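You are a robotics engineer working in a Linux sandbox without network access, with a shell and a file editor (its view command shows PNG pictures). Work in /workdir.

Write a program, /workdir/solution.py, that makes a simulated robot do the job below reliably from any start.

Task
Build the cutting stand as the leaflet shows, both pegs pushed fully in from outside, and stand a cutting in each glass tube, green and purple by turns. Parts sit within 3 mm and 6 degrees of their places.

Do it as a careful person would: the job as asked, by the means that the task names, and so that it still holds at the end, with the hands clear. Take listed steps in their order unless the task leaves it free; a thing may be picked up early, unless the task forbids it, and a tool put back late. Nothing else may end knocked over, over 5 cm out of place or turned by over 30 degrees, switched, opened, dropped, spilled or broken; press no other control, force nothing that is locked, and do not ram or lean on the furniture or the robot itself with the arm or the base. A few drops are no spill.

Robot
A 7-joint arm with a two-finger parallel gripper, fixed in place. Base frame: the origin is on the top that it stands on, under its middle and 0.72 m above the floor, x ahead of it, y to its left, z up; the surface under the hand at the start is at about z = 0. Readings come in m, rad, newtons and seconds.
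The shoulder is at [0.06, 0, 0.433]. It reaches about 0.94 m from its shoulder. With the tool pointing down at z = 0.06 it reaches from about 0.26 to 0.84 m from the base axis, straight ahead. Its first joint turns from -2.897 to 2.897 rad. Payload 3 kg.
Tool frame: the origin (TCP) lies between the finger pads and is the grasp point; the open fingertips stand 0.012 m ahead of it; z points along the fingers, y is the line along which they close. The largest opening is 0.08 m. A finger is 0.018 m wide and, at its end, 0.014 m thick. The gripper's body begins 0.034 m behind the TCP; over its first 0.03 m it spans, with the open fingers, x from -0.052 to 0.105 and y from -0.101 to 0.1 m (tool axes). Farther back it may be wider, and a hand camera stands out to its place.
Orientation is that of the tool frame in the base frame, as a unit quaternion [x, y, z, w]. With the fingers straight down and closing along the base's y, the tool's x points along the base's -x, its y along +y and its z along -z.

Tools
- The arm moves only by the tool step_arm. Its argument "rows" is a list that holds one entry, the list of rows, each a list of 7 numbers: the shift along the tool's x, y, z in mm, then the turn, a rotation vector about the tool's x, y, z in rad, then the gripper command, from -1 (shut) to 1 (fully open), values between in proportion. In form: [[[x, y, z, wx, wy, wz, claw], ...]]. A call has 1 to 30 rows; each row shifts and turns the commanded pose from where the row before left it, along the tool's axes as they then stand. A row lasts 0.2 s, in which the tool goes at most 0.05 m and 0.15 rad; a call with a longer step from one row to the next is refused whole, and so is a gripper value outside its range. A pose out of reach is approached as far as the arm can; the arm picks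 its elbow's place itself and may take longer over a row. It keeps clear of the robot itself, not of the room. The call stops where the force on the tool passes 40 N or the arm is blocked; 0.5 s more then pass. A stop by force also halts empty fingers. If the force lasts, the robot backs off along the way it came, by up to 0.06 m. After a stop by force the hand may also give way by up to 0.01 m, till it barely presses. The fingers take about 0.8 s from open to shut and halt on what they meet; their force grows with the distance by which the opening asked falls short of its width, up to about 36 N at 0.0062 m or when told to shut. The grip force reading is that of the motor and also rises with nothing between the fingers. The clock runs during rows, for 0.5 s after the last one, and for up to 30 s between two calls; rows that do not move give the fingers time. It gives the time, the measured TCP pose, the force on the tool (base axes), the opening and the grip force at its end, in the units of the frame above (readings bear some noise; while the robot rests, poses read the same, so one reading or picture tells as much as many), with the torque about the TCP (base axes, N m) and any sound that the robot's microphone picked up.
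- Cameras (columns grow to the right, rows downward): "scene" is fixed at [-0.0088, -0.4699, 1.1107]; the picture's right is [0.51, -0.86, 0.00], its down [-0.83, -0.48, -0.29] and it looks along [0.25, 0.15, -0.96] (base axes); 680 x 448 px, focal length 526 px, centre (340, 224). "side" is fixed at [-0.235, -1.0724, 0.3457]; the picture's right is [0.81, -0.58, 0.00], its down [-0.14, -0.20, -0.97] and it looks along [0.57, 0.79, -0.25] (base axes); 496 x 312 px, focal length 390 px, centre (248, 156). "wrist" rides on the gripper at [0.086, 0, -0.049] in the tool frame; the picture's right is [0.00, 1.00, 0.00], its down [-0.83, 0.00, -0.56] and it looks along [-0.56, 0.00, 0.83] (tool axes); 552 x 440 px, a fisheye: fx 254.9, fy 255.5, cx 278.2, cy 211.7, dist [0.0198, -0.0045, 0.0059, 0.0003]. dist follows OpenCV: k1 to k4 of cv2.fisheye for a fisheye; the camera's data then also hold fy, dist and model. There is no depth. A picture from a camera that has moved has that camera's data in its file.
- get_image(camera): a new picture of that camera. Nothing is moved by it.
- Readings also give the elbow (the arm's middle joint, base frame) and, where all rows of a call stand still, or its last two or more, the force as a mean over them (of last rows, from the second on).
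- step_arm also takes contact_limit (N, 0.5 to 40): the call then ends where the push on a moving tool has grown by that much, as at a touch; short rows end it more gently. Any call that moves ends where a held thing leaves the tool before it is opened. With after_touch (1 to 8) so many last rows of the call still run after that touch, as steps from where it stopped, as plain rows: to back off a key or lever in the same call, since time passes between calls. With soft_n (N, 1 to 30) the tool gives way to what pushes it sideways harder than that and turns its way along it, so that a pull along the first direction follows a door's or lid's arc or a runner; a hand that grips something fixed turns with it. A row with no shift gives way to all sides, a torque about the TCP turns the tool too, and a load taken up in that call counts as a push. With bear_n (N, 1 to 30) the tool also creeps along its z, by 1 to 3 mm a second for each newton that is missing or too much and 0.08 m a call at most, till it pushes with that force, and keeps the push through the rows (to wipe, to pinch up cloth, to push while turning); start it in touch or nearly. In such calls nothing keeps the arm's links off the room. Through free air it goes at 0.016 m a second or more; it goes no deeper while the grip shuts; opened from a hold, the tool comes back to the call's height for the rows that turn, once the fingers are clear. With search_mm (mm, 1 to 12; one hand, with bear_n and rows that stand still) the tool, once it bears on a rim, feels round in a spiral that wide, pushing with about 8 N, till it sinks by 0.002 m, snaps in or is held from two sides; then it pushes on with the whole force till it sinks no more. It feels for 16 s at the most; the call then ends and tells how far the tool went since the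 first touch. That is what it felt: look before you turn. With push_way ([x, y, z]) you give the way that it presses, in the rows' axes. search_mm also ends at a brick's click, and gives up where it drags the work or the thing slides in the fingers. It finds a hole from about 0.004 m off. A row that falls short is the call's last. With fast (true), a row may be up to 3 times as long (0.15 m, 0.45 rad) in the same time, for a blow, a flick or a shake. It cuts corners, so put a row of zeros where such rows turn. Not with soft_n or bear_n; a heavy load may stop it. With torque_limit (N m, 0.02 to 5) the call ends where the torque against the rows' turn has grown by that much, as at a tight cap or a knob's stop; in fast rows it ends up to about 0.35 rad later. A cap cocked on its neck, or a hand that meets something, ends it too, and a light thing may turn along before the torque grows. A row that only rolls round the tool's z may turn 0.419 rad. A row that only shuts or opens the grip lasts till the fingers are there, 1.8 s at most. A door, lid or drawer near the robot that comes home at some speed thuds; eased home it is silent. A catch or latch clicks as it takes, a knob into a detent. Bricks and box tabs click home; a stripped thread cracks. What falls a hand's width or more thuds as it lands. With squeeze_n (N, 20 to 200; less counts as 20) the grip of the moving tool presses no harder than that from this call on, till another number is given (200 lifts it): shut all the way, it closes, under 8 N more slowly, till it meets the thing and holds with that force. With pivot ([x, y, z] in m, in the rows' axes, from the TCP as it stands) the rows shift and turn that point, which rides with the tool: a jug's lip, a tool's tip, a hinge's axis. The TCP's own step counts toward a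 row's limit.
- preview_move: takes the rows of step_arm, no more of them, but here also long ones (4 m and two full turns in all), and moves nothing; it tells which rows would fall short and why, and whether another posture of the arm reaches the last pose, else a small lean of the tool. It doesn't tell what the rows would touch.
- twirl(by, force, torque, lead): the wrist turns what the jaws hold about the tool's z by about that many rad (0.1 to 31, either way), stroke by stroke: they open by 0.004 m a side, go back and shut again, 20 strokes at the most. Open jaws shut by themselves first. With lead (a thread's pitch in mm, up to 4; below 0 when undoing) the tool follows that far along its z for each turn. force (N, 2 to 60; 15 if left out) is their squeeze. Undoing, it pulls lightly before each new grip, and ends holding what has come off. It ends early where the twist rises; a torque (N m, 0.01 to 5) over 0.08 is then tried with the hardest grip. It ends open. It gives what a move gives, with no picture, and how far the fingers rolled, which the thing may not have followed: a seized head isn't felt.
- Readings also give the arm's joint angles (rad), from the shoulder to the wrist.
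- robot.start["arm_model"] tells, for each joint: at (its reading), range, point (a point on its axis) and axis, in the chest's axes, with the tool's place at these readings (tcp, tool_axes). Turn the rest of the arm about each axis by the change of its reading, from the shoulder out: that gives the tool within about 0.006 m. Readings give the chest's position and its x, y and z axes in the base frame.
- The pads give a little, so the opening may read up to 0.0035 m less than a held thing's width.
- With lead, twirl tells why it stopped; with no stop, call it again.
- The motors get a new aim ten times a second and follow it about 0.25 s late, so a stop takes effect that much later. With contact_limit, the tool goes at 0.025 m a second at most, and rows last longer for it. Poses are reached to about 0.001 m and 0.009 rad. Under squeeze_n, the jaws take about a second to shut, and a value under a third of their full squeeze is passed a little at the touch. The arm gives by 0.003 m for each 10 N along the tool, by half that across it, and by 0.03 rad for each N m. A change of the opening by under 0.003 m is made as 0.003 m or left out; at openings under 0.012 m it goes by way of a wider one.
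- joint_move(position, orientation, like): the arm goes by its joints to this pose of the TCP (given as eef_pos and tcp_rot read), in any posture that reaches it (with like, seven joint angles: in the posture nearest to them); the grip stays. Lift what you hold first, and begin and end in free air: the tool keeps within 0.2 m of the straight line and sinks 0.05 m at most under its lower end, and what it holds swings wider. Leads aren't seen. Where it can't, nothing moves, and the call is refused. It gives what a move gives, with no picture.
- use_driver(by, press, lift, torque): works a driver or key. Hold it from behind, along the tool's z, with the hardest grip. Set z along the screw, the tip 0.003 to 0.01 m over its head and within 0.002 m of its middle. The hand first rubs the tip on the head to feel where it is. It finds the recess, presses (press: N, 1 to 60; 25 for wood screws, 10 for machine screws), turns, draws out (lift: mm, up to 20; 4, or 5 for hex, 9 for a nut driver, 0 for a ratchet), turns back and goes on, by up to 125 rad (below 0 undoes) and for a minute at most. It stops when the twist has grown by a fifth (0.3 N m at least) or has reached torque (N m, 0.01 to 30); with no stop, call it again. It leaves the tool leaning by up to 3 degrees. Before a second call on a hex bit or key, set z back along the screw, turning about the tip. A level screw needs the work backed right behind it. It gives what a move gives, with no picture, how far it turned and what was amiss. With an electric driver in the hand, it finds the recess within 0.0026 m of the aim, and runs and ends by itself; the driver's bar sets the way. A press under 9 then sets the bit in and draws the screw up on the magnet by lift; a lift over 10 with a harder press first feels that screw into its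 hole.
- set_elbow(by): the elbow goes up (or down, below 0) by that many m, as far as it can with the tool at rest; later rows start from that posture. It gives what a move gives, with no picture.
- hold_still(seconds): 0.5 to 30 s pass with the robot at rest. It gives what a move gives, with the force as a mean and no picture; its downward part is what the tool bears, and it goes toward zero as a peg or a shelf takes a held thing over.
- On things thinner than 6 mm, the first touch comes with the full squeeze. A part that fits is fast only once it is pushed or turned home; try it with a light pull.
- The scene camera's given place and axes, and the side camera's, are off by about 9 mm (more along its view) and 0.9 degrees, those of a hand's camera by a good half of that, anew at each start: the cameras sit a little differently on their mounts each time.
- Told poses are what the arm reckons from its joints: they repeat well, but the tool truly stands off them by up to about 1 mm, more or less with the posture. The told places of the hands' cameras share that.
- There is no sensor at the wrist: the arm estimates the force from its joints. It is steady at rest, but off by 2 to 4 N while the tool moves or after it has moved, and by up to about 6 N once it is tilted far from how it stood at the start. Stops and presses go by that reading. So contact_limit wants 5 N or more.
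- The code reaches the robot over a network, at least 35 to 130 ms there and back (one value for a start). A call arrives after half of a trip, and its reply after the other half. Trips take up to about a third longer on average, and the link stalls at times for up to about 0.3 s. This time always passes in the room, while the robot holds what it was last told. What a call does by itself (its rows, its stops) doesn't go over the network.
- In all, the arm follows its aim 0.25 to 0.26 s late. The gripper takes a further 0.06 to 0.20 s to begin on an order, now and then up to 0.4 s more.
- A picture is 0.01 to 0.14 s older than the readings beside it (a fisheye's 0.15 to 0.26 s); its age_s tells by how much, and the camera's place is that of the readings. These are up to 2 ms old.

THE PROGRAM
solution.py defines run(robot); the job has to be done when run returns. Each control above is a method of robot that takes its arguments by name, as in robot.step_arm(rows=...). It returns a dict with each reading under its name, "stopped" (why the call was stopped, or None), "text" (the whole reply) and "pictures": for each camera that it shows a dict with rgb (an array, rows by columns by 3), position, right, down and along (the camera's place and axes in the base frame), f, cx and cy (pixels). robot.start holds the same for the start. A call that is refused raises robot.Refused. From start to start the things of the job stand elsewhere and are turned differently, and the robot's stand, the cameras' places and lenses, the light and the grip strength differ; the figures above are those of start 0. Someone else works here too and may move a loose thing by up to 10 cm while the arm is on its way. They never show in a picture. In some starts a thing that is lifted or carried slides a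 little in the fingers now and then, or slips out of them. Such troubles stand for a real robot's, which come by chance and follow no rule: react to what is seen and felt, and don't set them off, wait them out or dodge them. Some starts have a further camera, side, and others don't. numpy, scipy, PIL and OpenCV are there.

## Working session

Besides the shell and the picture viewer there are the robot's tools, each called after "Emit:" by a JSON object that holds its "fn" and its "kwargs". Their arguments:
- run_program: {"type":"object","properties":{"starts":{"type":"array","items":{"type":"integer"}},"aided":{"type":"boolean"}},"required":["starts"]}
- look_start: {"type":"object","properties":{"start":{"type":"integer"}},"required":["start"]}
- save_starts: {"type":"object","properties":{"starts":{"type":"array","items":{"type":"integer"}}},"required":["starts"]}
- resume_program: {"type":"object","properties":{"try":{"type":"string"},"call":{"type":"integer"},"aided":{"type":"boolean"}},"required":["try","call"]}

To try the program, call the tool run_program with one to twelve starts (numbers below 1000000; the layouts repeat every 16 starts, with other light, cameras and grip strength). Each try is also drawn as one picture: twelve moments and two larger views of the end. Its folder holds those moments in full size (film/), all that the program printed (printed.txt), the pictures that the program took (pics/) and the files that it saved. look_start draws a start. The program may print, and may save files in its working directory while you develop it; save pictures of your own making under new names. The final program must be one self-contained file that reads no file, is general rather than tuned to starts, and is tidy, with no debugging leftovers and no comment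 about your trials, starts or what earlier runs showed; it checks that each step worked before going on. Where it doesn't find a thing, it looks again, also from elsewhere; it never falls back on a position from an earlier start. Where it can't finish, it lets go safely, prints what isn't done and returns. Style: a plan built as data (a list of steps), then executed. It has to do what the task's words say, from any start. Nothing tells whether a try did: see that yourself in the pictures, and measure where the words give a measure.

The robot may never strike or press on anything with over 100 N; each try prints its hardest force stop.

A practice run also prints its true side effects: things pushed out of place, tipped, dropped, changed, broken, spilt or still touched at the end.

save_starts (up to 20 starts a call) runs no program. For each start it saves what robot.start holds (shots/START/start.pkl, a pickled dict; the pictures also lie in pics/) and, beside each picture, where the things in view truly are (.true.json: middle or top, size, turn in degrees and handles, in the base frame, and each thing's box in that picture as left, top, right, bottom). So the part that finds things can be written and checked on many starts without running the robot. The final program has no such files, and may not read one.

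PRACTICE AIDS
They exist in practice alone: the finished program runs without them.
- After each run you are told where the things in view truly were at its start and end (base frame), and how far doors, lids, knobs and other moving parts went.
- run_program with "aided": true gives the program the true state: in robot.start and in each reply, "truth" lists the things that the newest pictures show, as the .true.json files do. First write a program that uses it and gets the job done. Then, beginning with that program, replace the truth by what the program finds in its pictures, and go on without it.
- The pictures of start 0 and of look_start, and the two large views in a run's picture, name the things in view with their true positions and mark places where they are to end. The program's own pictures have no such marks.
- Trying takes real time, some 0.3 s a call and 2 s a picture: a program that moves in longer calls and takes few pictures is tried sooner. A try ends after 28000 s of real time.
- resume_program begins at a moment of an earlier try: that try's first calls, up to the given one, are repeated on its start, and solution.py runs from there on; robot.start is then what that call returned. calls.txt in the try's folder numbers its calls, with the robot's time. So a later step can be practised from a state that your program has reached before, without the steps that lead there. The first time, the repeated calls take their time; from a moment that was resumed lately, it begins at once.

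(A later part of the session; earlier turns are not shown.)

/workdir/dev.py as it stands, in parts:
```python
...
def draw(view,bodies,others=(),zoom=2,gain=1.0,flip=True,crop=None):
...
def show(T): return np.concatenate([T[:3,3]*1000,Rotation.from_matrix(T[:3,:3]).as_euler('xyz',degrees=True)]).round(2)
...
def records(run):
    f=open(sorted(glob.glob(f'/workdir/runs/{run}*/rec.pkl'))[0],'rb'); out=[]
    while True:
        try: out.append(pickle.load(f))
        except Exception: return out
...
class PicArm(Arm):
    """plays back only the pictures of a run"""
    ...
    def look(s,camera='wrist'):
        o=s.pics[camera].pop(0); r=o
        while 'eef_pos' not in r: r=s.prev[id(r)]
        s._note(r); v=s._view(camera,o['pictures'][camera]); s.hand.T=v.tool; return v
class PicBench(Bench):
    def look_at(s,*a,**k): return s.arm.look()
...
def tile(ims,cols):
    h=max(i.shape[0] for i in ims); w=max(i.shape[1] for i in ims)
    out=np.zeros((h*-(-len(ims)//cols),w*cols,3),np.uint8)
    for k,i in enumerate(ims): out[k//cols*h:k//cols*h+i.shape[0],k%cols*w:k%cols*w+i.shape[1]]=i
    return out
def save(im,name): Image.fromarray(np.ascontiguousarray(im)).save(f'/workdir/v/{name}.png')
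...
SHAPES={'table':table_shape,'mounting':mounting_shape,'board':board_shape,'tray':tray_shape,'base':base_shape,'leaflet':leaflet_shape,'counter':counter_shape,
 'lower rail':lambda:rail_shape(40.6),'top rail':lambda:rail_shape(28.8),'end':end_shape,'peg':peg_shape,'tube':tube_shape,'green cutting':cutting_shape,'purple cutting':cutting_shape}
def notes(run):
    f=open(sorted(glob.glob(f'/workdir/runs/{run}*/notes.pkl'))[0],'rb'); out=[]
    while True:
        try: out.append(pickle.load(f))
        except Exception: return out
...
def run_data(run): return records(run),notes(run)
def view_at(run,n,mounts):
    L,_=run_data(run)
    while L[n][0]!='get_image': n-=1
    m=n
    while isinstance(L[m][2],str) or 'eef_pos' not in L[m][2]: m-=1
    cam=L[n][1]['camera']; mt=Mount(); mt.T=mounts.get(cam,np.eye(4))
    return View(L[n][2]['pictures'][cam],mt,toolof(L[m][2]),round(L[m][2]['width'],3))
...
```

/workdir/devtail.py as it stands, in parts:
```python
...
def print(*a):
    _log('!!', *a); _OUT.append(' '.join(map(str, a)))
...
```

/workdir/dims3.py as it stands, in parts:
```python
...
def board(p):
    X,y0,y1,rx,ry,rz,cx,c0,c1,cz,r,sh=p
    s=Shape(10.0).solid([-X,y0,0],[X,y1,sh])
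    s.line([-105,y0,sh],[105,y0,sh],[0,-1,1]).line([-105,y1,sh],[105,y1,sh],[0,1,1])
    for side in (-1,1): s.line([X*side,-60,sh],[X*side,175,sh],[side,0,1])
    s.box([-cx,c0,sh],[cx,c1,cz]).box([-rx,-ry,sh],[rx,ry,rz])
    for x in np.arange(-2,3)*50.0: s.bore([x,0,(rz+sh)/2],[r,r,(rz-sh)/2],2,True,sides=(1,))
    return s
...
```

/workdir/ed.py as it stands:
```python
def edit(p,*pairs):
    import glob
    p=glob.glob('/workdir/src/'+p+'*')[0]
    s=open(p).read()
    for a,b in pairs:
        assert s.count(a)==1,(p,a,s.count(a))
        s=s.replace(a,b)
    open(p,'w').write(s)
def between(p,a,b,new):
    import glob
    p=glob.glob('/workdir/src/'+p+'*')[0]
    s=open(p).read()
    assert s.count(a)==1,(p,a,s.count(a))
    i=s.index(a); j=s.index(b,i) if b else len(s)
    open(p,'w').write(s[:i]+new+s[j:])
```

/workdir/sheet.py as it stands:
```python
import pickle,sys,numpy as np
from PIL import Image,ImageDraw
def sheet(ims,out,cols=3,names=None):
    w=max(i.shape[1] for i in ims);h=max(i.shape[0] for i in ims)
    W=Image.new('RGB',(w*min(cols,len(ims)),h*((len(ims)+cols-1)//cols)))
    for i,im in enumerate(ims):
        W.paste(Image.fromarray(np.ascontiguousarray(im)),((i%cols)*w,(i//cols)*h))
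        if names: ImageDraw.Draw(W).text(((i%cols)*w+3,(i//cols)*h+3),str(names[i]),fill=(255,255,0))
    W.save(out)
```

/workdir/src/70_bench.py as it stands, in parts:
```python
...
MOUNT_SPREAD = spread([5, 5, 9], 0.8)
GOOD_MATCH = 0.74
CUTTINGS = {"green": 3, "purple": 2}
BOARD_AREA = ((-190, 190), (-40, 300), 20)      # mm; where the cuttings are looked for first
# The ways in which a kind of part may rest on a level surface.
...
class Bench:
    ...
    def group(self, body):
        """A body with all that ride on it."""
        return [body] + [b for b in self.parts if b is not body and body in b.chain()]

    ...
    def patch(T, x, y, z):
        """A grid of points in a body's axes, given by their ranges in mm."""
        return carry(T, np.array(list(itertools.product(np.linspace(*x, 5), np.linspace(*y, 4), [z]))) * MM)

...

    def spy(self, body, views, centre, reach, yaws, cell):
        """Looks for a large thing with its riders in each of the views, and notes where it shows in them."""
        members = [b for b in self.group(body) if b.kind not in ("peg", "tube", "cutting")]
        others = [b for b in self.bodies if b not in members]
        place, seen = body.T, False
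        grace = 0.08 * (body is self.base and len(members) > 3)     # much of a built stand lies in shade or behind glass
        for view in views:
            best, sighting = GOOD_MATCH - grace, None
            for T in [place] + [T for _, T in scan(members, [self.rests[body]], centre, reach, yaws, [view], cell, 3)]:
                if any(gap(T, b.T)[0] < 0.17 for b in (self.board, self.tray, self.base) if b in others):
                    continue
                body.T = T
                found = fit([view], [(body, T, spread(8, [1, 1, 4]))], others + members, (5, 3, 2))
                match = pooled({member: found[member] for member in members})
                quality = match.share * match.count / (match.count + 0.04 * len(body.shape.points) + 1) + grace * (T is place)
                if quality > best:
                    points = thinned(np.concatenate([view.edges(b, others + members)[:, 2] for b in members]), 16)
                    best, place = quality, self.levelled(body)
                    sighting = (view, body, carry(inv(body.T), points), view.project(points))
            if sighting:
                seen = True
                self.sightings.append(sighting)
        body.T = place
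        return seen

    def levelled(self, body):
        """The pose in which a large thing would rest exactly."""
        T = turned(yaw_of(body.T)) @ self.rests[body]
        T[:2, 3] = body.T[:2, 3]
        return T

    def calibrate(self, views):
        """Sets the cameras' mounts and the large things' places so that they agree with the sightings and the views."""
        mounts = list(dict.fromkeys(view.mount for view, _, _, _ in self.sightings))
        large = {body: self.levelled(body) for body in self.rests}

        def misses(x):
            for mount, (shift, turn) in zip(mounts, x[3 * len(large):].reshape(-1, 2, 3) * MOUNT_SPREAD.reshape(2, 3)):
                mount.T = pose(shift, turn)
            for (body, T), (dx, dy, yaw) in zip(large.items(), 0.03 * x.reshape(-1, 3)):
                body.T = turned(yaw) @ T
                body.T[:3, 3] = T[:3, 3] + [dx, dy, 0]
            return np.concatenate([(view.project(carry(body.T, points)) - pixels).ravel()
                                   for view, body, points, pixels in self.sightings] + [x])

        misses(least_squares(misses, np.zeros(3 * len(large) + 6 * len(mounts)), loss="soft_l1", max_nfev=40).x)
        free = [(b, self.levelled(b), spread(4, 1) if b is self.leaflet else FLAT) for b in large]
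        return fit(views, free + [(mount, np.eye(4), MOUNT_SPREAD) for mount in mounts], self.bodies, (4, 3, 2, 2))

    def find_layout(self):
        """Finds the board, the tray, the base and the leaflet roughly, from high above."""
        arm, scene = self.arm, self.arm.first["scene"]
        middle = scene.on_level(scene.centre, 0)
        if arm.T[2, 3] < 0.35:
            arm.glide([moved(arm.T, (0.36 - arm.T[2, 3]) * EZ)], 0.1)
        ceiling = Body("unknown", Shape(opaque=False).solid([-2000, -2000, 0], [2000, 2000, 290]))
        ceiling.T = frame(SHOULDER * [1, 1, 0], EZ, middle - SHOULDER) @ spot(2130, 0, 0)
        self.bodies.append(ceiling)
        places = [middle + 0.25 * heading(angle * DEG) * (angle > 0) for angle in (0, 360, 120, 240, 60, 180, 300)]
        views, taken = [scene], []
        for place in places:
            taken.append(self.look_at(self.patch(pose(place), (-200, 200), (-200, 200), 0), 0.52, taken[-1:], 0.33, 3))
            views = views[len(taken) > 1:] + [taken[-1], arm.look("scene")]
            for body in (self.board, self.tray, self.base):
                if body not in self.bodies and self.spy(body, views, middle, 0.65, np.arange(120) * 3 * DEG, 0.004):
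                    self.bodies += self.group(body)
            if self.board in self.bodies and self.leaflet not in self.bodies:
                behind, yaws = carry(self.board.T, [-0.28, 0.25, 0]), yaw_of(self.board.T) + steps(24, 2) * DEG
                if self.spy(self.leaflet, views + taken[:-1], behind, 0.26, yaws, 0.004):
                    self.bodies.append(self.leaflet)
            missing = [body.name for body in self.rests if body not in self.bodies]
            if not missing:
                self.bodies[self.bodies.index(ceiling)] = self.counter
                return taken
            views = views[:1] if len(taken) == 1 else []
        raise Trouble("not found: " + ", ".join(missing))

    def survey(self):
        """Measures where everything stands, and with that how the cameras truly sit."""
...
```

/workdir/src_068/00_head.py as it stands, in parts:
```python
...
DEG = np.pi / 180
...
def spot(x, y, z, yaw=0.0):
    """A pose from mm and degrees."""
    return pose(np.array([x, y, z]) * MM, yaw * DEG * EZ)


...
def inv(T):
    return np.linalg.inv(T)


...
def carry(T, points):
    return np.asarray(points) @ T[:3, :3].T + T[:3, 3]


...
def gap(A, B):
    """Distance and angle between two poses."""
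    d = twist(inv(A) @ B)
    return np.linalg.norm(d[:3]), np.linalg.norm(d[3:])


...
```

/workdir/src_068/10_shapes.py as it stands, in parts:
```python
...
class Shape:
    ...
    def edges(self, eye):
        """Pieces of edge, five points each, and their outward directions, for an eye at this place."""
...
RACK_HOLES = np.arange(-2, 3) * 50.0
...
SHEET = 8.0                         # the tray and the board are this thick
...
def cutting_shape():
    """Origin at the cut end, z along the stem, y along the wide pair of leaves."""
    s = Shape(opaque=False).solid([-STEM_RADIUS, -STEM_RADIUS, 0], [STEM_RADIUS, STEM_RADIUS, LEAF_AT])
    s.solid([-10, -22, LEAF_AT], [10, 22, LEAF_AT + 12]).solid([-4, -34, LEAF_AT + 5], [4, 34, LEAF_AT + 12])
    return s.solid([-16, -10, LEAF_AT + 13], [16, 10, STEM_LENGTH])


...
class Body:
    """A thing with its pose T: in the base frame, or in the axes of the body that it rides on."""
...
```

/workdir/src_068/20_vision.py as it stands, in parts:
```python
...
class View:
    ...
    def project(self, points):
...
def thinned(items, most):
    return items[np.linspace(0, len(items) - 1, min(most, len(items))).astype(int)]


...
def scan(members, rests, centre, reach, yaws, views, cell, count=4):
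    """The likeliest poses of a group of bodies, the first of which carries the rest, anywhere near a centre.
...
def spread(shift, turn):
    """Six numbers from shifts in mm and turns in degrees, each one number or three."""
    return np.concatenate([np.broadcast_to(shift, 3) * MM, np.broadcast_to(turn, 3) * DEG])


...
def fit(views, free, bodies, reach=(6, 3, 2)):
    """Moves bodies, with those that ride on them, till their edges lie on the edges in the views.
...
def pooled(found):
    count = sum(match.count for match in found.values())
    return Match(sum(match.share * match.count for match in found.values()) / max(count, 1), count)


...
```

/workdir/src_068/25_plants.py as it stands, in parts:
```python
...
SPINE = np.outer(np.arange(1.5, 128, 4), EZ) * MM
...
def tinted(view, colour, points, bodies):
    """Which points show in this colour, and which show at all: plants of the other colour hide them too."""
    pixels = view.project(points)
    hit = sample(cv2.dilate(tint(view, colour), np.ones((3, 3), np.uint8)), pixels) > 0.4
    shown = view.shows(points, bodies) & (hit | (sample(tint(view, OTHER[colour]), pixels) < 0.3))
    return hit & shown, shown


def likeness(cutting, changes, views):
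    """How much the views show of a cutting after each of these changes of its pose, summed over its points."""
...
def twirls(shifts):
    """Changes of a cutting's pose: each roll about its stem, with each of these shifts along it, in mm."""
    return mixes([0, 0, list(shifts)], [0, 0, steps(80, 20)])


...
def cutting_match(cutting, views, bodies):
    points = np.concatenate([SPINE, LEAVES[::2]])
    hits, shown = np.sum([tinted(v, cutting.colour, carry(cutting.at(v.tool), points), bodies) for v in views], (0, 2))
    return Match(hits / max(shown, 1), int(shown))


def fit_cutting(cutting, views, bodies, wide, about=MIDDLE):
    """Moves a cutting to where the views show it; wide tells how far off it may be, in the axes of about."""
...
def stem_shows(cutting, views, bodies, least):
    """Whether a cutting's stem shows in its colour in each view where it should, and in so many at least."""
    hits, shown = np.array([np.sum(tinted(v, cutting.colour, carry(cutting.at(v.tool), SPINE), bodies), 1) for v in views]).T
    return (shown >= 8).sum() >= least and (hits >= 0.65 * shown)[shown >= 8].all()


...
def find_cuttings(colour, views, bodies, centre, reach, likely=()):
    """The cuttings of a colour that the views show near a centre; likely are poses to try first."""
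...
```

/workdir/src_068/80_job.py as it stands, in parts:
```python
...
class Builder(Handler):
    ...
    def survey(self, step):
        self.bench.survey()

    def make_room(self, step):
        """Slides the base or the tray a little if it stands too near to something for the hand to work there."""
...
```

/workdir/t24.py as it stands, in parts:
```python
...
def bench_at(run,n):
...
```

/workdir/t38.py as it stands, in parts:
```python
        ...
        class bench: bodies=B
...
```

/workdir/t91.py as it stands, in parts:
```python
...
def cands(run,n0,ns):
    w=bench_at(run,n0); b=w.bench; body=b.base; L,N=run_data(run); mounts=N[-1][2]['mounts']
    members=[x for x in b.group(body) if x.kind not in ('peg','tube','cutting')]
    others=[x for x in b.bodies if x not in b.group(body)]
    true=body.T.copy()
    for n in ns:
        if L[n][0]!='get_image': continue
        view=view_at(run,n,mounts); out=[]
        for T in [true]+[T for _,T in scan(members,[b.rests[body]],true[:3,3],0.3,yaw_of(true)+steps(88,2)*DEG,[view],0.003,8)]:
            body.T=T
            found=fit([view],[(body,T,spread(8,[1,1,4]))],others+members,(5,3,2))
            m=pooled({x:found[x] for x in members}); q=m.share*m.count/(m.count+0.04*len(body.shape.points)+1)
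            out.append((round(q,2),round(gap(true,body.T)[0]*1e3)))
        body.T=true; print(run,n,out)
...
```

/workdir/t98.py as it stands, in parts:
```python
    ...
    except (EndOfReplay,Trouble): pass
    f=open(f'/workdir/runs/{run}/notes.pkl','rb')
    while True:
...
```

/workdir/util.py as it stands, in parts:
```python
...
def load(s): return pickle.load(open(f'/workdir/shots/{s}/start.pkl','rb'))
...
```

```bash
cd /workdir && cat > t101.py <<'E'
from dev import *
print({n:len(SHAPES[n]().points) for n in ('base','board','tray','leaflet')})
for run in sorted(glob.glob('runs/0[3-6]*_start*')):
    try:
        f=open(run+'/notes.pkl','rb')
        while True:
            x=pickle.load(f)
            if x[0]>0: break
    except Exception: continue
    if x[0]>60: continue
    miss=[b[0] for b,k in zip(x[2]['bodies'],x[2]['known']) if not k]
    if miss or x[0]>33: print(run,x[0],miss)
import collections
C=collections.defaultdict(list)
for f in sorted(glob.glob('v/spy_*.pkl')):
    rows,final=pickle.load(open(f,'rb'))
    for n,name,cam,reach,out in rows:
        if out:
            q,m,T=max(out,key=lambda e:e[0])
            if q>.72: C[name].append(m[1])
for k,v in C.items(): print(k,sorted(v)[:20])
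E
./py t101.py; cat src/25_plants*
```

```text
{'base': 198, 'board': 412, 'tray': 180, 'leaflet': 220}
runs/030_start18 35 ['purple cutting']
runs/063_start20034 36 ['purple cutting']
runs/063_start20037 34 []
runs/069_start30012 34 []
runs/069_start30021 36 ['purple cutting']
board [129, 156, 169, 171, 173, 178, 185, 187, 191, 192, 193, 195, 196, 197, 199, 201, 201, 202, 204, 206]
tray [194, 196, 209, 219, 231, 239, 240, 241, 242, 245, 252, 252, 255, 255, 257, 261, 262, 264, 265, 275]
base [54, 59, 75, 81, 86, 96, 99, 100, 104, 106, 113, 120, 125, 129, 139, 140, 150, 158, 159, 160]
leaflet [85, 88, 91, 99, 102, 107, 108, 108, 109, 110, 112, 115, 119, 120, 121, 122, 126, 127, 127, 129]


# ---------------------------------------------------------------- cuttings in pictures

LEAVES = np.array([(0, 8, 134), (0, 14, 137), (0, 20, 139), (0, 26, 139), (0, 30, 139), (5, 14, 137), (-5, 14, 137),
                   (3, 22, 139), (-3, 22, 139), (6, -2, 146), (11, -3.5, 149), (0, 6, 153), (0, 0, 142), (0, 0, 150)]) * MM
LEAVES = np.concatenate([LEAVES, LEAVES * [-1, -1, 1]])
SPINE = np.outer(np.arange(1.5, 128, 4), EZ) * MM
BARE = np.array([(0, 0, -7), (0, 0, -4), (0, 0, -1.5), (0, 0, 166)]) * MM     # just past its two ends
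HALO = Shape().solid([-6, -6, -4], [6, 6, 130]).solid([-15, -37, 125], [15, 37, 147]).solid([-19, -16, 140], [19, 16, 163])
PRINTED_PLANTS = Shape().solid([25, -1, 22], [178, 1, 70])
MIDDLE = pose(STEM_LENGTH / 2 * MM * EZ)
OTHER = {"green": "purple", "purple": "green"}


def broad(image, size):
    """The image without its bright features narrower than this."""
    return cv2.morphologyEx(image, cv2.MORPH_OPEN, cv2.getStructuringElement(cv2.MORPH_ELLIPSE, (size | 1, size | 1)))


@functools.lru_cache(32)
def tint(view, colour):
    """How green or how purple each pixel is, from 0 to 1."""
    red, green, blue = cv2.split(cv2.GaussianBlur(view.rgb, (0, 0), 0.6) + 8)
    sign, most = (1, 0.12) if colour == "green" else (-1, 0.05)
    lead = sign * (3 * green - 1.5 * (red + blue)) / (red + green + blue)
    return np.clip((lead - broad(cv2.medianBlur(lead, 5), 15).clip(-0.06, most) - 0.07) / 0.2, 0, 1)


@functools.lru_cache(16)
def foliage(view):
    """How much each pixel is covered by a plant, from 0 to 1."""
    return cv2.dilate(np.maximum(tint(view, "green"), tint(view, "purple")), np.ones((3, 3), np.uint8))


def tinted(view, colour, points, bodies):
    """Which points show in this colour, and which show at all: plants of the other colour hide them too."""
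    pixels = view.project(points)
    hit = sample(cv2.dilate(tint(view, colour), np.ones((3, 3), np.uint8)), pixels) > 0.4
    shown = view.shows(points, bodies) & (hit | (sample(tint(view, OTHER[colour]), pixels) < 0.3))
    return hit & shown, shown


def likeness(cutting, changes, views):
    """How much the views show of a cutting after each of these changes of its pose, summed over its points."""
    total = np.zeros(len(changes))
    for view in views:
        poses, image = cutting.at(view.tool) @ changes, tint(view, cutting.colour)
        spine, leaves, bare = (points @ poses[:, :3, :3].transpose(0, 2, 1) + poses[:, None, :3, 3]
                               for points in (SPINE, LEAVES, BARE))
        side = STEM_RADIUS * MM * unit(np.cross(poses[:, None, :3, 2], spine - view.eye))
        marks = [(leaves, 0.8), (bare, -0.7)] + [(spine + k * side, weight) for k, weight in
                                                 ((-2.1, -0.25), (-0.45, 0.5), (0.45, 0.5), (2.1, -0.25))]
        for points, weight in marks:
            pixels = view.project(points)
            total += weight * (sample(image, pixels) * view.inside(pixels, 0)).sum(1)
    return total


def twirls(shifts):
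    """Changes of a cutting's pose: each roll about its stem, with each of these shifts along it, in mm."""
    return mixes([0, 0, list(shifts)], [0, 0, steps(80, 20)])


@functools.lru_cache(None)
def leanings():
    """Poses that a cutting may take in a tube, from the one in which it stands upright in the middle."""
    x, y, a, b, lift, roll = np.random.default_rng(0).uniform(-1, 1, (6, 2500))
    foot, rim = np.column_stack([6 * x, 6 * y, 30 * lift ** 4]) * MM, np.column_stack([9 * a, 9 * b, 0 * a]) * MM
    return pose(foot, np.cross(EZ, rim - foot) / (TUBE_LENGTH * MM)) @ turned(roll * np.pi / 2)


def cutting_match(cutting, views, bodies):
    points = np.concatenate([SPINE, LEAVES[::2]])
    hits, shown = np.sum([tinted(v, cutting.colour, carry(cutting.at(v.tool), points), bodies) for v in views], (0, 2))
    return Match(hits / max(shown, 1), int(shown))


def fit_cutting(cutting, views, bodies, wide, about=MIDDLE):
    """Moves a cutting to where the views show it; wide tells how far off it may be, in the axes of about."""
    draw = np.random.default_rng(0)
    mean, scatter = np.zeros(6), np.diag(wide)
    for _ in range(14):
        tries = mean + draw.normal(size=(140, 6)) @ scatter.T
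        changes = about @ pose(tries[:, :3], tries[:, 3:]) @ inv(about)
        best = tries[np.argsort(0.15 * ((tries / wide) ** 2).sum(1) - likeness(cutting, changes, views))[:20]]
        scatter = np.linalg.cholesky(0.7 * (best - mean).T @ (best - mean) / len(best) + 0.3 * scatter @ scatter.T)
        mean = best.mean(0)
    cutting.T = cutting.T @ about @ pose(mean[:3], mean[3:]) @ inv(about)
    return cutting_match(cutting, views, bodies)


def stem_shows(cutting, views, bodies, least):
    """Whether a cutting's stem shows in its colour in each view where it should, and in so many at least."""
    hits, shown = np.array([np.sum(tinted(v, cutting.colour, carry(cutting.at(v.tool), SPINE), bodies), 1) for v in views]).T
    return (shown >= 8).sum() >= least and (hits >= 0.65 * shown)[shown >= 8].all()


def stem_points(colour, views, bodies, centre, reach):
    """Points within reach of a centre where the views agree on a thin thing of this colour, and which views do."""
    points, stems = [], []
    page = inv(next(body for body in bodies if body.name == "leaflet").T)
    for view in views:
        distance, image = np.linalg.norm(centre - view.eye), tint(view, colour)
        thin = image - broad(image, int(3 + 3 * STEM_RADIUS * MM * view.focal[0] / max(distance - 0.08, 0.06)))
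        pixels = np.argwhere(thin > 0.2)[:, ::-1]
        printed = PRINTED_PLANTS.hides(carry(page, view.eye), carry(page, view.eye + 2 * view.rays(pixels)))
        thin[tuple(pixels[printed].T[::-1])] = 0
        stems.append(cv2.dilate(thin, np.ones((2, 2), np.uint8)))
        pixels = np.argwhere(thin > 0.45)[:, ::-1]
        pixels = thinned(pixels[view.inside(pixels)], 2500)
        along = np.arange(max(distance - reach, 0.05), distance + reach, 0.003)
        cloud = (view.eye + view.rays(pixels)[:, None] * along[:, None]).reshape(-1, 3)
        points.append(cloud[(np.abs(cloud[:, 2] - 0.09) < 0.092) & (np.linalg.norm(cloud - centre, axis=1) < reach)])
    points = np.unique(np.round(np.concatenate(points) / 0.002), axis=0) * 0.002
    hits = np.array([sample(thin, view.project(points)) > 0.35 for view, thin in zip(views, stems)])
    points, hits = points[hits.sum(0) >= 2], hits[:, hits.sum(0) >= 2]
    coloured, shown = np.stack([tinted(view, colour, points, bodies) for view in views], 1)
    likely = ((hits & shown).sum(0) >= 2) & (coloured.sum(0) >= 0.74 * shown.sum(0))
    return points[likely], (hits & shown)[:, likely].T


def stem_through(points, votes):
    """A pose whose z axis runs along the best straight row among the points, with its origin in the row's middle."""
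    a, b = points[np.random.default_rng(len(points)).choice(len(points), (2, 6000), p=votes ** 3 / sum(votes ** 3))]
    apart = np.abs(np.linalg.norm(b - a, axis=1) - 0.085) < 0.055
    points, votes = thinned(points, 3000), thinned(votes, 3000)
    most, best = 24, None
    for start, end in zip(a[apart][:700], b[apart]):
        offsets = points - (start + end) / 2
        along = offsets @ unit(end - start)
        near = ((offsets ** 2).sum(1) - along ** 2 < 0.0025 ** 2) & (np.abs(along) < 0.1)
        filled = np.zeros(41)
        np.maximum.at(filled, np.round(along[near] / 0.005).astype(int) + 20, votes[near])
        if filled.sum() > most:
            most, best = filled.sum(), points[near]
    if best is None:
        return None
    axes = np.linalg.svd(best - best.mean(0), full_matrices=False)[2]
    return frame(best.mean(0) + axes[0] * np.percentile((best - best.mean(0)) @ axes[0], [0, 100]).mean(), axes[0], axes[1])


def find_cuttings(colour, views, bodies, centre, reach, likely=()):
    """The cuttings of a colour that the views show near a centre; likely are poses to try first."""
    (points, hits), found, likely = stem_points(colour, views, bodies, centre, reach), [], list(likely)
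    slides = np.concatenate([pose(turn=flip * np.pi * EX) @ inv(MIDDLE) @ twirls(range(-52, 53, 4)) for flip in (0, 1)])
    for _ in range(len(likely) + 8):
        if likely:
            line, ways = likely.pop(0), [twirls([0])]
        else:
            line = stem_through(points, hits.sum(1)) if len(points) > 10 else None
            ways = [slides, twirls(range(-16, 17, 2))]
            if line is None:
                break
        cutting = Body(f"{colour} cutting", cutting_shape(), line, kind="cutting", colour=colour)
        for changes in ways:
            cutting.T = cutting.T @ changes[likeness(cutting, changes, views).argmax()]
            match = fit_cutting(cutting, views, bodies, spread([1.2, 1.2, 2], [1.5, 1.5, 10]))
        own = np.linalg.norm(carry(inv(cutting.T), points)[:, :2], axis=1) < 0.003
        distinct = own.sum() > 20 or len(ways) == 1 and stem_shows(cutting, views, bodies, 3)
        if match.share > 0.78 and match.count > 20 * len(views) and distinct:
            found.append(cutting)
            back = inv(cutting.T)
            for index, view in enumerate(views):
                hits[:, index] &= ~HALO.hides(carry(back, view.eye), carry(back, 3 * points - 2 * view.eye))
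        left = (hits.sum(1) >= 2) & (np.linalg.norm(carry(inv(line), points)[:, :2], axis=1) > 0.004)
        points, hits = points[left], hits[left]
    return found
```

```bash
cd /workdir && cat > t102.py <<'E'
from t24 import *
run=sys.argv[1]
L,N=run_data(run)
n0=[x for x in N if x[0]>0][0]; w=bench_at(run,n0[0]); b=w.bench
ns=[n for n in range(17,n0[0]+1) if L[n][0]=='get_image' and L[n][1]['camera']=='wrist']
views=[view_at(run,n,n0[2]['mounts']) for n in ns]
print(ns)
bodies=[x for x in b.bodies if x.colour!='purple']
for x in RACK_HOLES:
    T=b.board.T@spot(x,115,SHEET)
    for vs in (views[:5],views):
        c=Body('purple cutting',cutting_shape(),T,kind='cutting',colour='purple')
        ch=twirls([0]); c.T=c.T@ch[likeness(c,ch,vs).argmax()]
        m=fit_cutting(c,vs,bodies,spread([1.2,1.2,2],[1.5,1.5,10]))
        print(x,len(vs),m,show(inv(T)@c.T),stem_shows(c,vs,bodies,3),[tuple(map(int,np.sum(tinted(v,'purple',carry(c.T,SPINE),bodies),1))) for v in vs])
        if m.share>.5: keep=c
ims=[np.ascontiguousarray(draw(v,[x for x in b.bodies if x.kind=='cutting'],[],1,gain=min(2.5,110/np.median(v.rgb)))) for v in views]
save(tile(ims,3),'ov')
E
./py t102.py 063_start20034; ./py t102.py 069_start30021
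```

```text
[17, 20, 23, 26, 30, 33, 36]
-100.0 5 Match(share=np.float64(0.03496503496503497), count=143) [-3.02 -0.29 -2.49  1.98  0.22 80.39] False [(1, 15), (0, 19), (0, 16), (0, 17), (0, 19)]
-100.0 7 Match(share=np.float64(0.019704433497536946), count=203) [ 0.48 -0.6   0.    0.39 -0.74 -2.02] False [(1, 13), (0, 19), (0, 16), (0, 16), (0, 19), (0, 14), (0, 19)]
-50.0 5 Match(share=np.float64(0.18055555555555555), count=72) [  1.4    0.88  -1.13   1.73   2.48 -56.44] False [(0, 3), (5, 18), (0, 0), (2, 6), (0, 9)]
-50.0 7 Match(share=np.float64(0.11382113821138211), count=123) [  0.44  -0.11  -2.98   1.8    2.18 -52.15] False [(0, 10), (5, 18), (0, 0), (1, 19), (0, 8), (0, 1), (2, 18)]
0.0 5 Match(share=np.float64(0.047619047619047616), count=21) [ 0.2  -0.2  -0.47  0.95  0.4   0.07] False [(0, 0), (1, 7), (0, 0), (0, 0), (0, 0)]
0.0 7 Match(share=np.float64(0.01694915254237288), count=59) [  0.25   0.06  -0.43   0.24   1.15 -59.95] False [(0, 0), (1, 7), (0, 0), (0, 0), (0, 0), (0, 0), (0, 2)]
50.0 5 Match(share=np.float64(0.06172839506172839), count=162) [-1.19 -1.59  0.19 -1.38  0.44 -6.78] False [(0, 19), (3, 16), (0, 19), (0, 19), (0, 19)]
50.0 7 Match(share=np.float64(0.09130434782608696), count=230) [-5.52 -0.97  1.96 -0.88  2.23 -7.04] False [(0, 20), (3, 17), (0, 20), (0, 20), (0, 20), (5, 20), (6, 15)]
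100.0 5 Match(share=np.float64(0.07926829268292683), count=164) [-1.01 -7.58  3.2  -2.09  3.47 68.45] False [(3, 20), (0, 20), (6, 20), (2, 20), (0, 20)]
100.0 7 Match(share=np.float64(0.05627705627705628), count=231) [-0.95 -7.58  3.14 -2.12  3.47 68.4 ] False [(3, 20), (0, 20), (6, 20), (2, 20), (0, 20), (0, 20), (0, 19)]
[17, 20, 23, 26, 30, 33, 36]
-100.0 5 Match(share=np.float64(0.0), count=157) [ 0.53 -0.9  -0.27 -0.34 -0.2   0.12] False [(0, 19), (0, 17), (0, 19), (0, 19), (0, 16)]
-100.0 7 Match(share=np.float64(0.0), count=223) [ 0.53 -0.9  -0.27 -0.34 -0.2   0.12] False [(0, 19), (0, 17), (0, 19), (0, 19), (0, 16), (0, 19), (0, 19)]
-50.0 5 Match(share=np.float64(0.0), count=158) [ 0.01  0.   -0.    0.   -0.   -0.  ] False [(0, 19), (0, 17), (0, 19), (0, 16), (0, 19)]
-50.0 7 Match(share=np.float64(0.0), count=224) [ 0.01  0.   -0.    0.   -0.   -0.  ] False [(0, 19), (0, 17), (0, 19), (0, 16), (0, 19), (0, 19), (0, 19)]
0.0 5 Match(share=np.float64(0.0736196319018405), count=163) [-4.12 -0.29 -2.22  4.69  0.34 75.49] False [(0, 19), (0, 19), (0, 19), (6, 19), (0, 17)]
0.0 7 Match(share=np.float64(0.05240174672489083), count=229) [-3.69 -1.   -1.66  4.26  1.43 70.66] False [(0, 19), (0, 19), (0, 19), (6, 19), (0, 17), (0, 19), (0, 19)]
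50.0 5 Match(share=np.float64(0.9030303030303031), count=165) [ 1.55 -0.43 -0.68 -1.3  -1.26  1.87] True [(19, 19), (17, 19), (18, 19), (19, 19), (19, 19)]
50.0 7 Match(share=np.float64(0.8701298701298701), count=231) [ 1.04 -1.47 -1.51 -1.92 -0.9   2.54] False [(19, 19), (17, 19), (18, 19), (19, 19), (19, 19), (12, 19), (18, 19)]
100.0 5 Match(share=np.float64(0.9333333333333333), count=165) [ 1.66 -1.16 -1.   -1.86 -2.06  2.15] True [(19, 19), (17, 19), (19, 19), (19, 19), (19, 19)]
100.0 7 Match(share=np.float64(0.9177489177489178), count=231) [ 1.68 -1.31 -1.   -2.01 -2.05  2.69] True [(19, 19), (17, 19), (19, 19), (19, 19), (19, 19), (16, 19), (18, 19)]
```

View /workdir/v/ov.png

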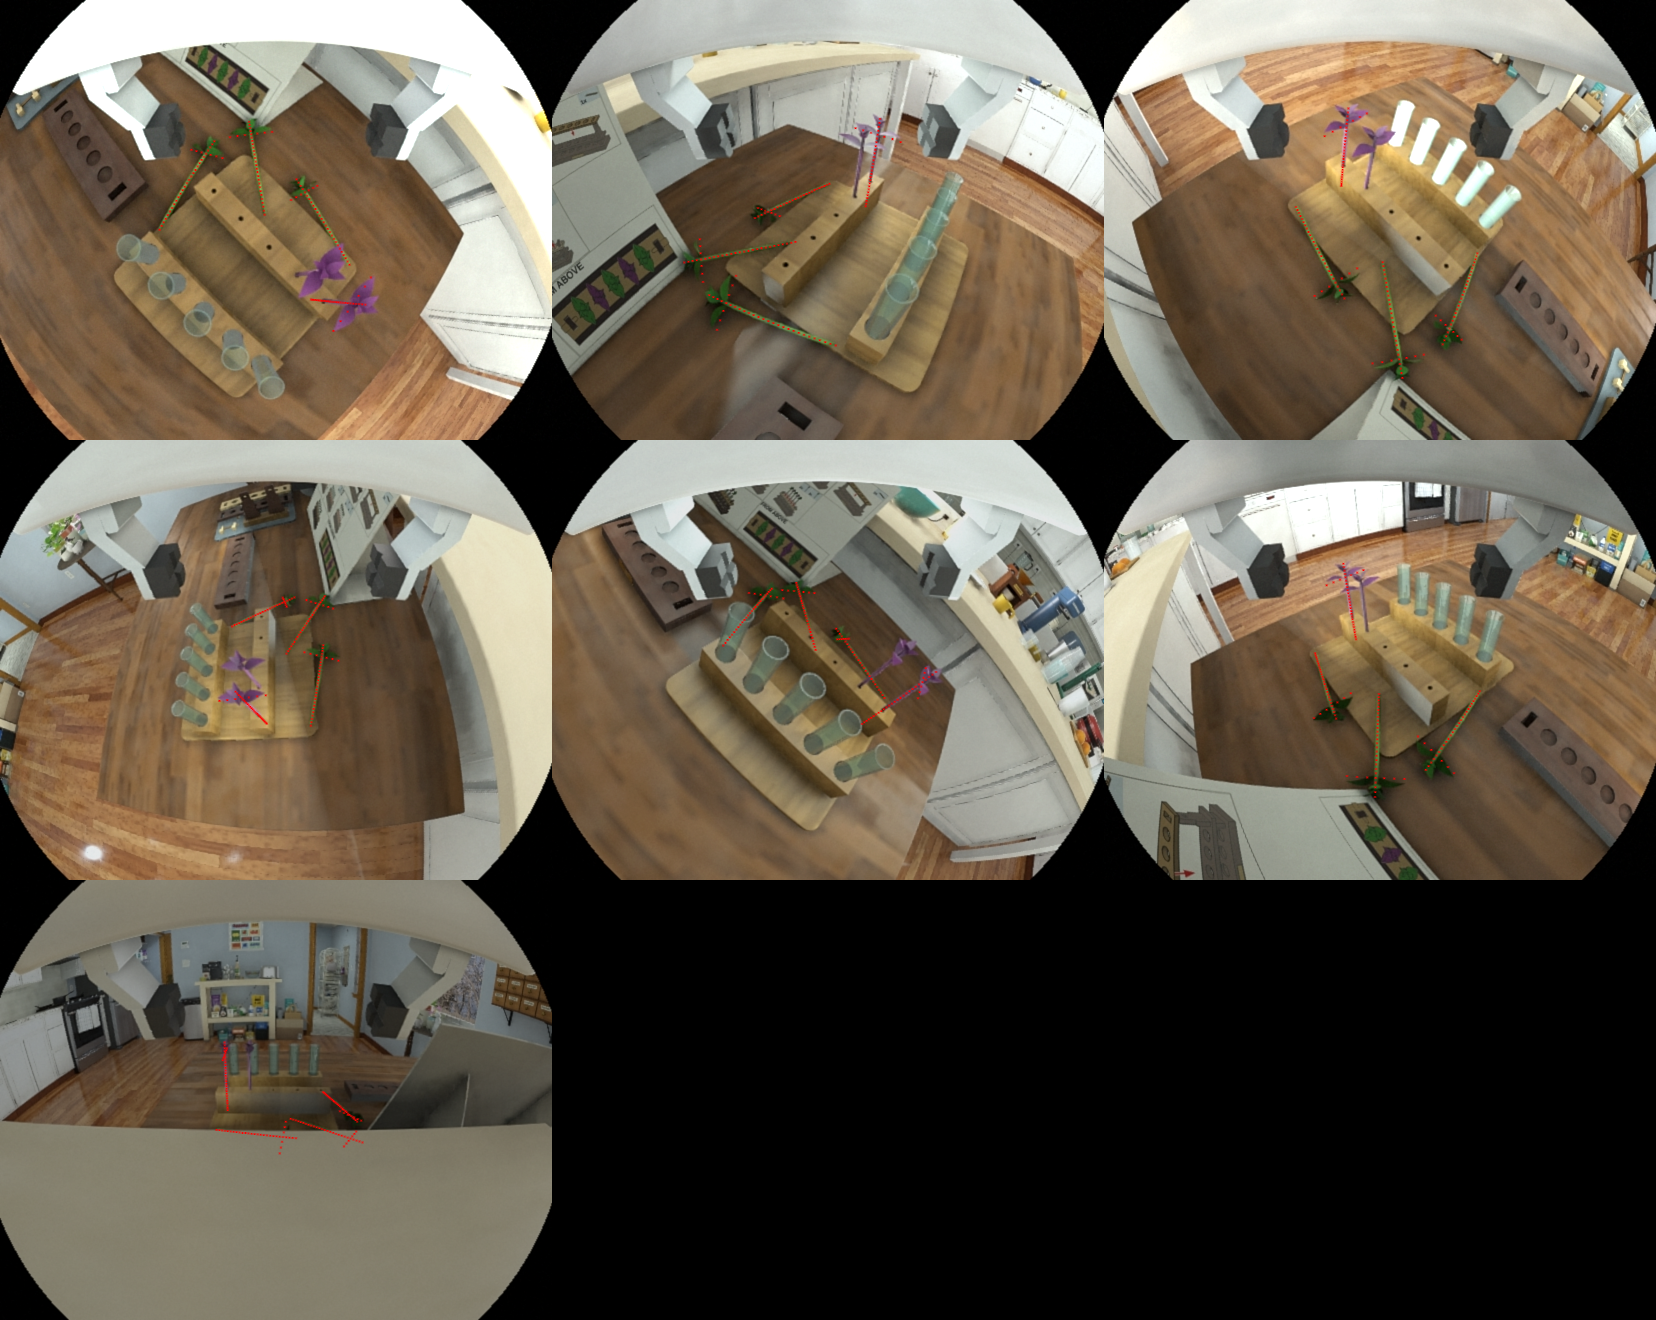

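```bash
cd /workdir && cp -r src src_069 && cat > /tmp/e.py <<'E'
from ed import edit
s=open('/workdir/src/70_bench.py').read()
a=s.index('    def spy(self, body'); b=s.index('    def levelled(self')
edit('70',(s[a:b],'''    def spy(self, body, views, centre, reach, yaws, cell, least=GOOD_MATCH):
        """Looks for a large thing with its riders in each of the views, and notes where it shows in them."""
        members = [b for b in self.group(body) if b.kind not in ("peg", "tube", "cutting")]
        others = [b for b in self.bodies if b not in members]
        place, pieces, sightings = body.T, len(body.shape.points), []
        grace = 0.08 * (body is self.base and len(members) > 3)     # much of a built stand lies in shade or behind glass
        for view in views:
            options = []
            for T in [place] + [T for _, T in scan(members, [self.rests[body]], centre, reach, yaws, [view], cell, 3)]:
                if any(gap(T, b.T)[0] < 0.17 for b in (self.board, self.tray, self.base) if b in others):
                    continue
                body.T = T
                found = fit([view], [(body, T, spread(8, [1, 1, 4]))], others + members, (5, 3, 2))
                match = pooled({member: found[member] for member in members})
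                quality = match.share * match.count / (match.count + 0.04 * pieces + 1) + grace * (T is place)
                if quality > least - grace and match.count > 0.35 * pieces:
                    points = thinned(np.concatenate([view.edges(b, others + members)[:, 2] for b in members]), 16)
                    options.append(Sighting(quality, view, body, self.levelled(body), carry(inv(body.T), points), view.project(points)))
            if options:
                sightings.append(max(options, key=lambda sighting: sighting.quality))
                place = max(sightings, key=lambda sighting: sighting.quality).T
        body.T = place
        self.sightings += sightings
        return bool(sightings)

'''),
('''GOOD_MATCH = 0.74
''','''GOOD_MATCH = 0.74
Sighting = collections.namedtuple("Sighting", "quality view body T points pixels")
'''),
('''        mounts = list(dict.fromkeys(view.mount for view, _, _, _ in self.sightings))
''','''        sightings = [seen for seen in self.sightings if np.less(gap(seen.T, seen.body.T), (0.04, 15 * DEG)).all()]
        mounts = list(dict.fromkeys(seen.view.mount for seen in sightings))
'''),
('''            return np.concatenate([(view.project(carry(body.T, points)) - pixels).ravel()
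                                   for view, body, points, pixels in self.sightings] + [x])
''','''            return np.concatenate([(seen.view.project(carry(seen.body.T, seen.points)) - seen.pixels).ravel()
                                   for seen in sightings] + [x])
'''),
('''            views = views[len(taken) > 1:] + [taken[-1], arm.look("scene")]
''','''            views = views[len(taken) > 1:] + [taken[-1], arm.look("scene")]
            least = GOOD_MATCH - 0.02 * min(len(taken) - 1, 4)      # a blurred picture of a dark thing matches less well
'''),
('np.arange(120) * 3 * DEG, 0.004):','np.arange(120) * 3 * DEG, 0.004, least):'),
('behind, 0.26, yaws, 0.004):','behind, 0.26, yaws, 0.004, least):'),
)
edit('25',('''    """Whether a cutting's stem shows in its colour in each view where it should, and in so many at least."""''',
'''    """Whether a cutting's stem shows in its colour in four of five views where it should, and in so many at least."""'''),
('''    return (shown >= 8).sum() >= least and (hits >= 0.65 * shown)[shown >= 8].all()
''','''    plain = (hits >= 0.65 * shown)[shown >= 8]
    return plain.sum() >= max(least, 0.79 * len(plain))
'''))
edit('80',('''        self.bench.survey()
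''','''        self.bench.survey()
        self.missed += [part for part in self.bench.parts if part not in self.bench.bodies]
'''))
E
./py /tmp/e.py; grep -n "views = views" src/70_bench.py; grep -n "def gap" -A4 src/00_head.py
```

```text
204:            views = views[len(taken) > 1:] + [taken[-1], arm.look("scene")]
217:            views = views[:1] if len(taken) == 1 else []
244:                    views = views + [self.look_at(self.patch(self.board.T, *BOARD_AREA), 0.4, views, 0.24, 0.5, self.board.T[:3, 1])]
78:def gap(A, B):
79-    """Distance and angle between two poses."""
80-    d = twist(inv(A) @ B)
81-    return np.linalg.norm(d[:3]), np.linalg.norm(d[3:])
82-
```

```bash
cd /workdir && cat > /tmp/e.py <<'E'
from ed import edit
edit('70',('''            for _ in range(3):
                if len(found) < count:
                    views = views + [self.look_at(self.patch(self.board.T, *BOARD_AREA), 0.4, views, 0.24, 0.5, self.board.T[:3, 1])]
                    found = max(find_cuttings(colour, views, self.bodies, centre, 0.42, racked), found, key=len)
''','''            with contextlib.suppress(Trouble):
                for _ in range(3):
                    if len(found) < count:
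                        views = views + [self.look_at(area, 0.4, views, 0.24, 0.5, self.board.T[:3, 1])]
                        found = max(find_cuttings(colour, views, self.bodies, centre, 0.42, racked), found, key=len)
'''),
('''        for colour, count in CUTTINGS.items():
            found = find_cuttings''','''        area = self.patch(self.board.T, *BOARD_AREA)
        for colour, count in CUTTINGS.items():
            found = find_cuttings'''))
E
./py /tmp/e.py; cat > t103.py <<'E'
from dev import *
import dev
def records(run):
    f=open(sorted(glob.glob(f'/workdir/runs/{run}*/rec.pkl'))[0],'rb'); return [pickle.load(f) for _ in range(70)]
dev.records=records
for run in sys.argv[1:]:
    b=PicBench(PicArm(run))
    f=open(f'/workdir/runs/{run}/notes.pkl','rb')
    while True:
        x=pickle.load(f)
        if x[0]>0: break
    final={n:W for n,k,c,W,T,p in x[2]['bodies']}
    try: b.survey()
    except (EndOfReplay,Trouble,IndexError) as e: print(run,'fail',repr(e)); continue
    print(run,len(b.sightings),[(n,round(gap(getattr(b,n).T,final[n])[0]*1000,1),round(gap(getattr(b,n).T,final[n])[1]/DEG,1)) for n in('base','tray','board','leaflet')],sum(p.kind=='cutting' for p in b.bodies),flush=True)
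E
export OMP_NUM_THREADS=1; (ls runs | grep 068_ | xargs ./py t103.py > /tmp/a.out 2>&1 &) ; ls runs | grep 069_ | xargs ./py t103.py > /tmp/b.out 2>&1; sleep 20; cat /tmp/a.out /tmp/b.out
```

```text
068_start30000 11 [('base', np.float64(0.0), np.float64(0.0)), ('tray', np.float64(0.0), np.float64(0.0)), ('board', np.float64(0.0), np.float64(0.0)), ('leaflet', np.float64(0.0), np.float64(0.0))] 5
068_start30001 14 [('base', np.float64(0.0), np.float64(0.0)), ('tray', np.float64(0.0), np.float64(0.0)), ('board', np.float64(0.0), np.float64(0.0)), ('leaflet', np.float64(0.0), np.float64(0.0))] 5
068_start30002 14 [('base', np.float64(0.0), np.float64(0.0)), ('tray', np.float64(0.0), np.float64(0.0)), ('board', np.float64(0.0), np.float64(0.0)), ('leaflet', np.float64(0.0), np.float64(0.0))] 4
068_start30003 16 [('base', np.float64(0.0), np.float64(0.0)), ('tray', np.float64(0.0), np.float64(0.0)), ('board', np.float64(0.0), np.float64(0.0)), ('leaflet', np.float64(0.0), np.float64(0.0))] 5
068_start30004 12 [('base', np.float64(0.0), np.float64(0.0)), ('tray', np.float64(0.0), np.float64(0.0)), ('board', np.float64(0.0), np.float64(0.0)), ('leaflet', np.float64(0.0), np.float64(0.0))] 5
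068_start30005 15 [('base', np.float64(0.0), np.float64(0.0)), ('tray', np.float64(0.0), np.float64(0.0)), ('board', np.float64(0.0), np.float64(0.0)), ('leaflet', np.float64(0.0), np.float64(0.0))] 5
068_start30006 13 [('base', np.float64(0.0), np.float64(0.0)), ('tray', np.float64(0.0), np.float64(0.0)), ('board', np.float64(0.0), np.float64(0.0)), ('leaflet', np.float64(0.0), np.float64(0.0))] 5
068_start30007 13 [('base', np.float64(0.0), np.float64(0.0)), ('tray', np.float64(0.0), np.float64(0.0)), ('board', np.float64(0.0), np.float64(0.0)), ('leaflet', np.float64(0.0), np.float64(0.0))] 5
068_start30008 14 [('base', np.float64(0.0), np.float64(0.0)), ('tray', np.float64(0.0), np.float64(0.0)), ('board', np.float64(0.0), np.float64(0.0)), ('leaflet', np.float64(0.0), np.float64(0.0))] 5
068_start30009 16 [('base', np.float64(0.0), np.float64(0.0)), ('tray', np.float64(0.0), np.float64(0.0)), ('board', np.float64(0.0), np.float64(0.0)), ('leaflet', np.float64(0.0), np.float64(0.0))] 5
068_start30010 11 [('base', np.float64(0.0), np.float64(0.0)), ('tray', np.float64(0.0), np.float64(0.0)), ('board', np.float64(0.0), np.float64(0.0)), ('leaflet', np.float64(10.9), np.float64(0.1))] 5
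068_start30011 17 [('base', np.float64(0.0), np.float64(0.0)), ('tray', np.float64(0.0), np.float64(0.0)), ('board', np.float64(0.0), np.float64(0.0)), ('leaflet', np.float64(0.0), np.float64(0.0))] 5
069_start30012 fail IndexError('pop from empty list')
069_start30013 17 [('base', np.float64(0.0), np.float64(0.0)), ('tray', np.float64(0.0), np.float64(0.0)), ('board', np.float64(0.0), np.float64(0.0)), ('leaflet', np.float64(0.0), np.float64(0.0))] 5
069_start30014 12 [('base', np.float64(0.0), np.float64(0.0)), ('tray', np.float64(0.0), np.float64(0.0)), ('board', np.float64(0.0), np.float64(0.0)), ('leaflet', np.float64(0.0), np.float64(0.0))] 5
069_start30015 16 [('base', np.float64(0.0), np.float64(0.0)), ('tray', np.float64(0.0), np.float64(0.0)), ('board', np.float64(0.0), np.float64(0.0)), ('leaflet', np.float64(0.0), np.float64(0.0))] 5
069_start30016 11 [('base', np.float64(0.0), np.float64(0.0)), ('tray', np.float64(0.0), np.float64(0.0)), ('board', np.float64(0.0), np.float64(0.0)), ('leaflet', np.float64(0.0), np.float64(0.0))] 5
069_start30017 15 [('base', np.float64(0.0), np.float64(0.0)), ('tray', np.float64(0.0), np.float64(0.0)), ('board', np.float64(0.0), np.float64(0.0)), ('leaflet', np.float64(0.0), np.float64(0.0))] 5
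069_start30018 17 [('base', np.float64(0.0), np.float64(0.0)), ('tray', np.float64(0.0), np.float64(0.0)), ('board', np.float64(0.0), np.float64(0.0)), ('leaflet', np.float64(0.0), np.float64(0.0))] 5
069_start30019 19 [('base', np.float64(0.0), np.float64(0.0)), ('tray', np.float64(0.0), np.float64(0.0)), ('board', np.float64(0.0), np.float64(0.0)), ('leaflet', np.float64(0.1), np.float64(0.0))] 5
069_start30020 15 [('base', np.float64(0.0), np.float64(0.0)), ('tray', np.float64(0.0), np.float64(0.0)), ('board', np.float64(0.0), np.float64(0.0)), ('leaflet', np.float64(0.0), np.float64(0.0))] 5
069_start30021 18 [('base', np.float64(0.0), np.float64(0.0)), ('tray', np.float64(0.0), np.float64(0.0)), ('board', np.float64(0.0), np.float64(0.0)), ('leaflet', np.float64(0.0), np.float64(0.0))] 4
069_start30022 16 [('base', np.float64(0.0), np.float64(0.0)), ('tray', np.float64(0.0), np.float64(0.0)), ('board', np.float64(0.0), np.float64(0.0)), ('leaflet', np.float64(0.0), np.float64(0.0))] 5
069_start30023 15 [('base', np.float64(0.0), np.float64(0.0)), ('tray', np.float64(0.0), np.float64(0.0)), ('board', np.float64(0.0), np.float64(0.0)), ('leaflet', np.float64(0.0), np.float64(0.0))] 5
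```

```bash
cd /workdir && cat > t104.py <<'E'
from dev import *
import dev
def records(run):
    f=open(sorted(glob.glob(f'/workdir/runs/{run}*/rec.pkl'))[0],'rb'); return [pickle.load(f) for _ in range(70)]
dev.records=records
_ss=stem_shows
def stem_shows(c,views,bodies,least):
    r=_ss(c,views,bodies,least)
    m=cutting_match(c,views,bodies)
    if m.share>.4: print('  stem_shows',c.colour,show(c.T),r,m,[tuple(map(int,np.sum(tinted(v,c.colour,carry(c.T,SPINE),bodies),1))) for v in views])
    return r
_fc=find_cuttings
def find_cuttings(colour,views,*a):
    r=_fc(colour,views,*a); print(colour,len(views),[(show(c.T)[:3].round(),cutting_match(c,views,a[0])) for c in r]); return r
for run in sys.argv[1:]:
    print(run)
    b=PicBench(PicArm(run))
    f=open(f'/workdir/runs/{run}/notes.pkl','rb')
    while True:
        x=pickle.load(f)
        if x[0]>0: break
    print(x[0],[(n,show(W)[:3].round(),kn) for (n,k,c,W,T,p),kn in zip(x[2]['bodies'],x[2]['known']) if k=='cutting'])
    b.survey()
E
export OMP_NUM_THREADS=1; (./py t104.py 068_start30002 > /tmp/a.out 2>&1 &); ./py t104.py 069_start30021; sleep 5; cat /tmp/a.out; sed -n 236,256p src/70_bench.py
```

```text
069_start30021
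36 [('green cutting', array([ 851., -141.,   10.]), True), ('green cutting', array([ 614., -307.,   10.]), True), ('green cutting', array([ 704., -181.,   10.]), True), ('purple cutting', array([ 841., -222.,    7.]), True), ('purple cutting', array([ 740., -335.,   -0.]), False)]
068_start30002
27 [('green cutting', array([ 331., -616.,    7.]), True), ('green cutting', array([ 325., -667.,    6.]), True), ('green cutting', array([ 244., -593.,   10.]), True), ('purple cutting', array([ 372., -872.,    2.]), True), ('purple cutting', array([ 281., -669.,   13.]), True)]

    def find_plants(self, views):
        """Finds the cuttings on and around the board, with further views if some don't show in these."""
        centre, racked = carry(self.board.T, [0, 0.13, 0.05]), [self.board.T @ spot(x, 115, SHEET) for x in RACK_HOLES]
        area = self.patch(self.board.T, *BOARD_AREA)
        for colour, count in CUTTINGS.items():
            found = find_cuttings(colour, views, self.bodies, centre, 0.42, racked)
            with contextlib.suppress(Trouble):
                for _ in range(3):
                    if len(found) < count:
                        views = views + [self.look_at(area, 0.4, views, 0.24, 0.5, self.board.T[:3, 1])]
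                        found = max(find_cuttings(colour, views, self.bodies, centre, 0.42, racked), found, key=len)
            for cutting in found[:count]:
                self.bodies.append(cutting)
                x, y, _ = carry(inv(self.board.T), middle_of(cutting))
                cutting.ride(self.board if max(abs(x), abs(y - 0.065)) < 0.13 else None)
            self.parts += found[:count] + [Body(f"{colour} cutting", cutting_shape(), self.board.T, None, "cutting", colour)
                                           for _ in range(count - len(found))]

    # ------------------------------------------------------------ things that have moved
```

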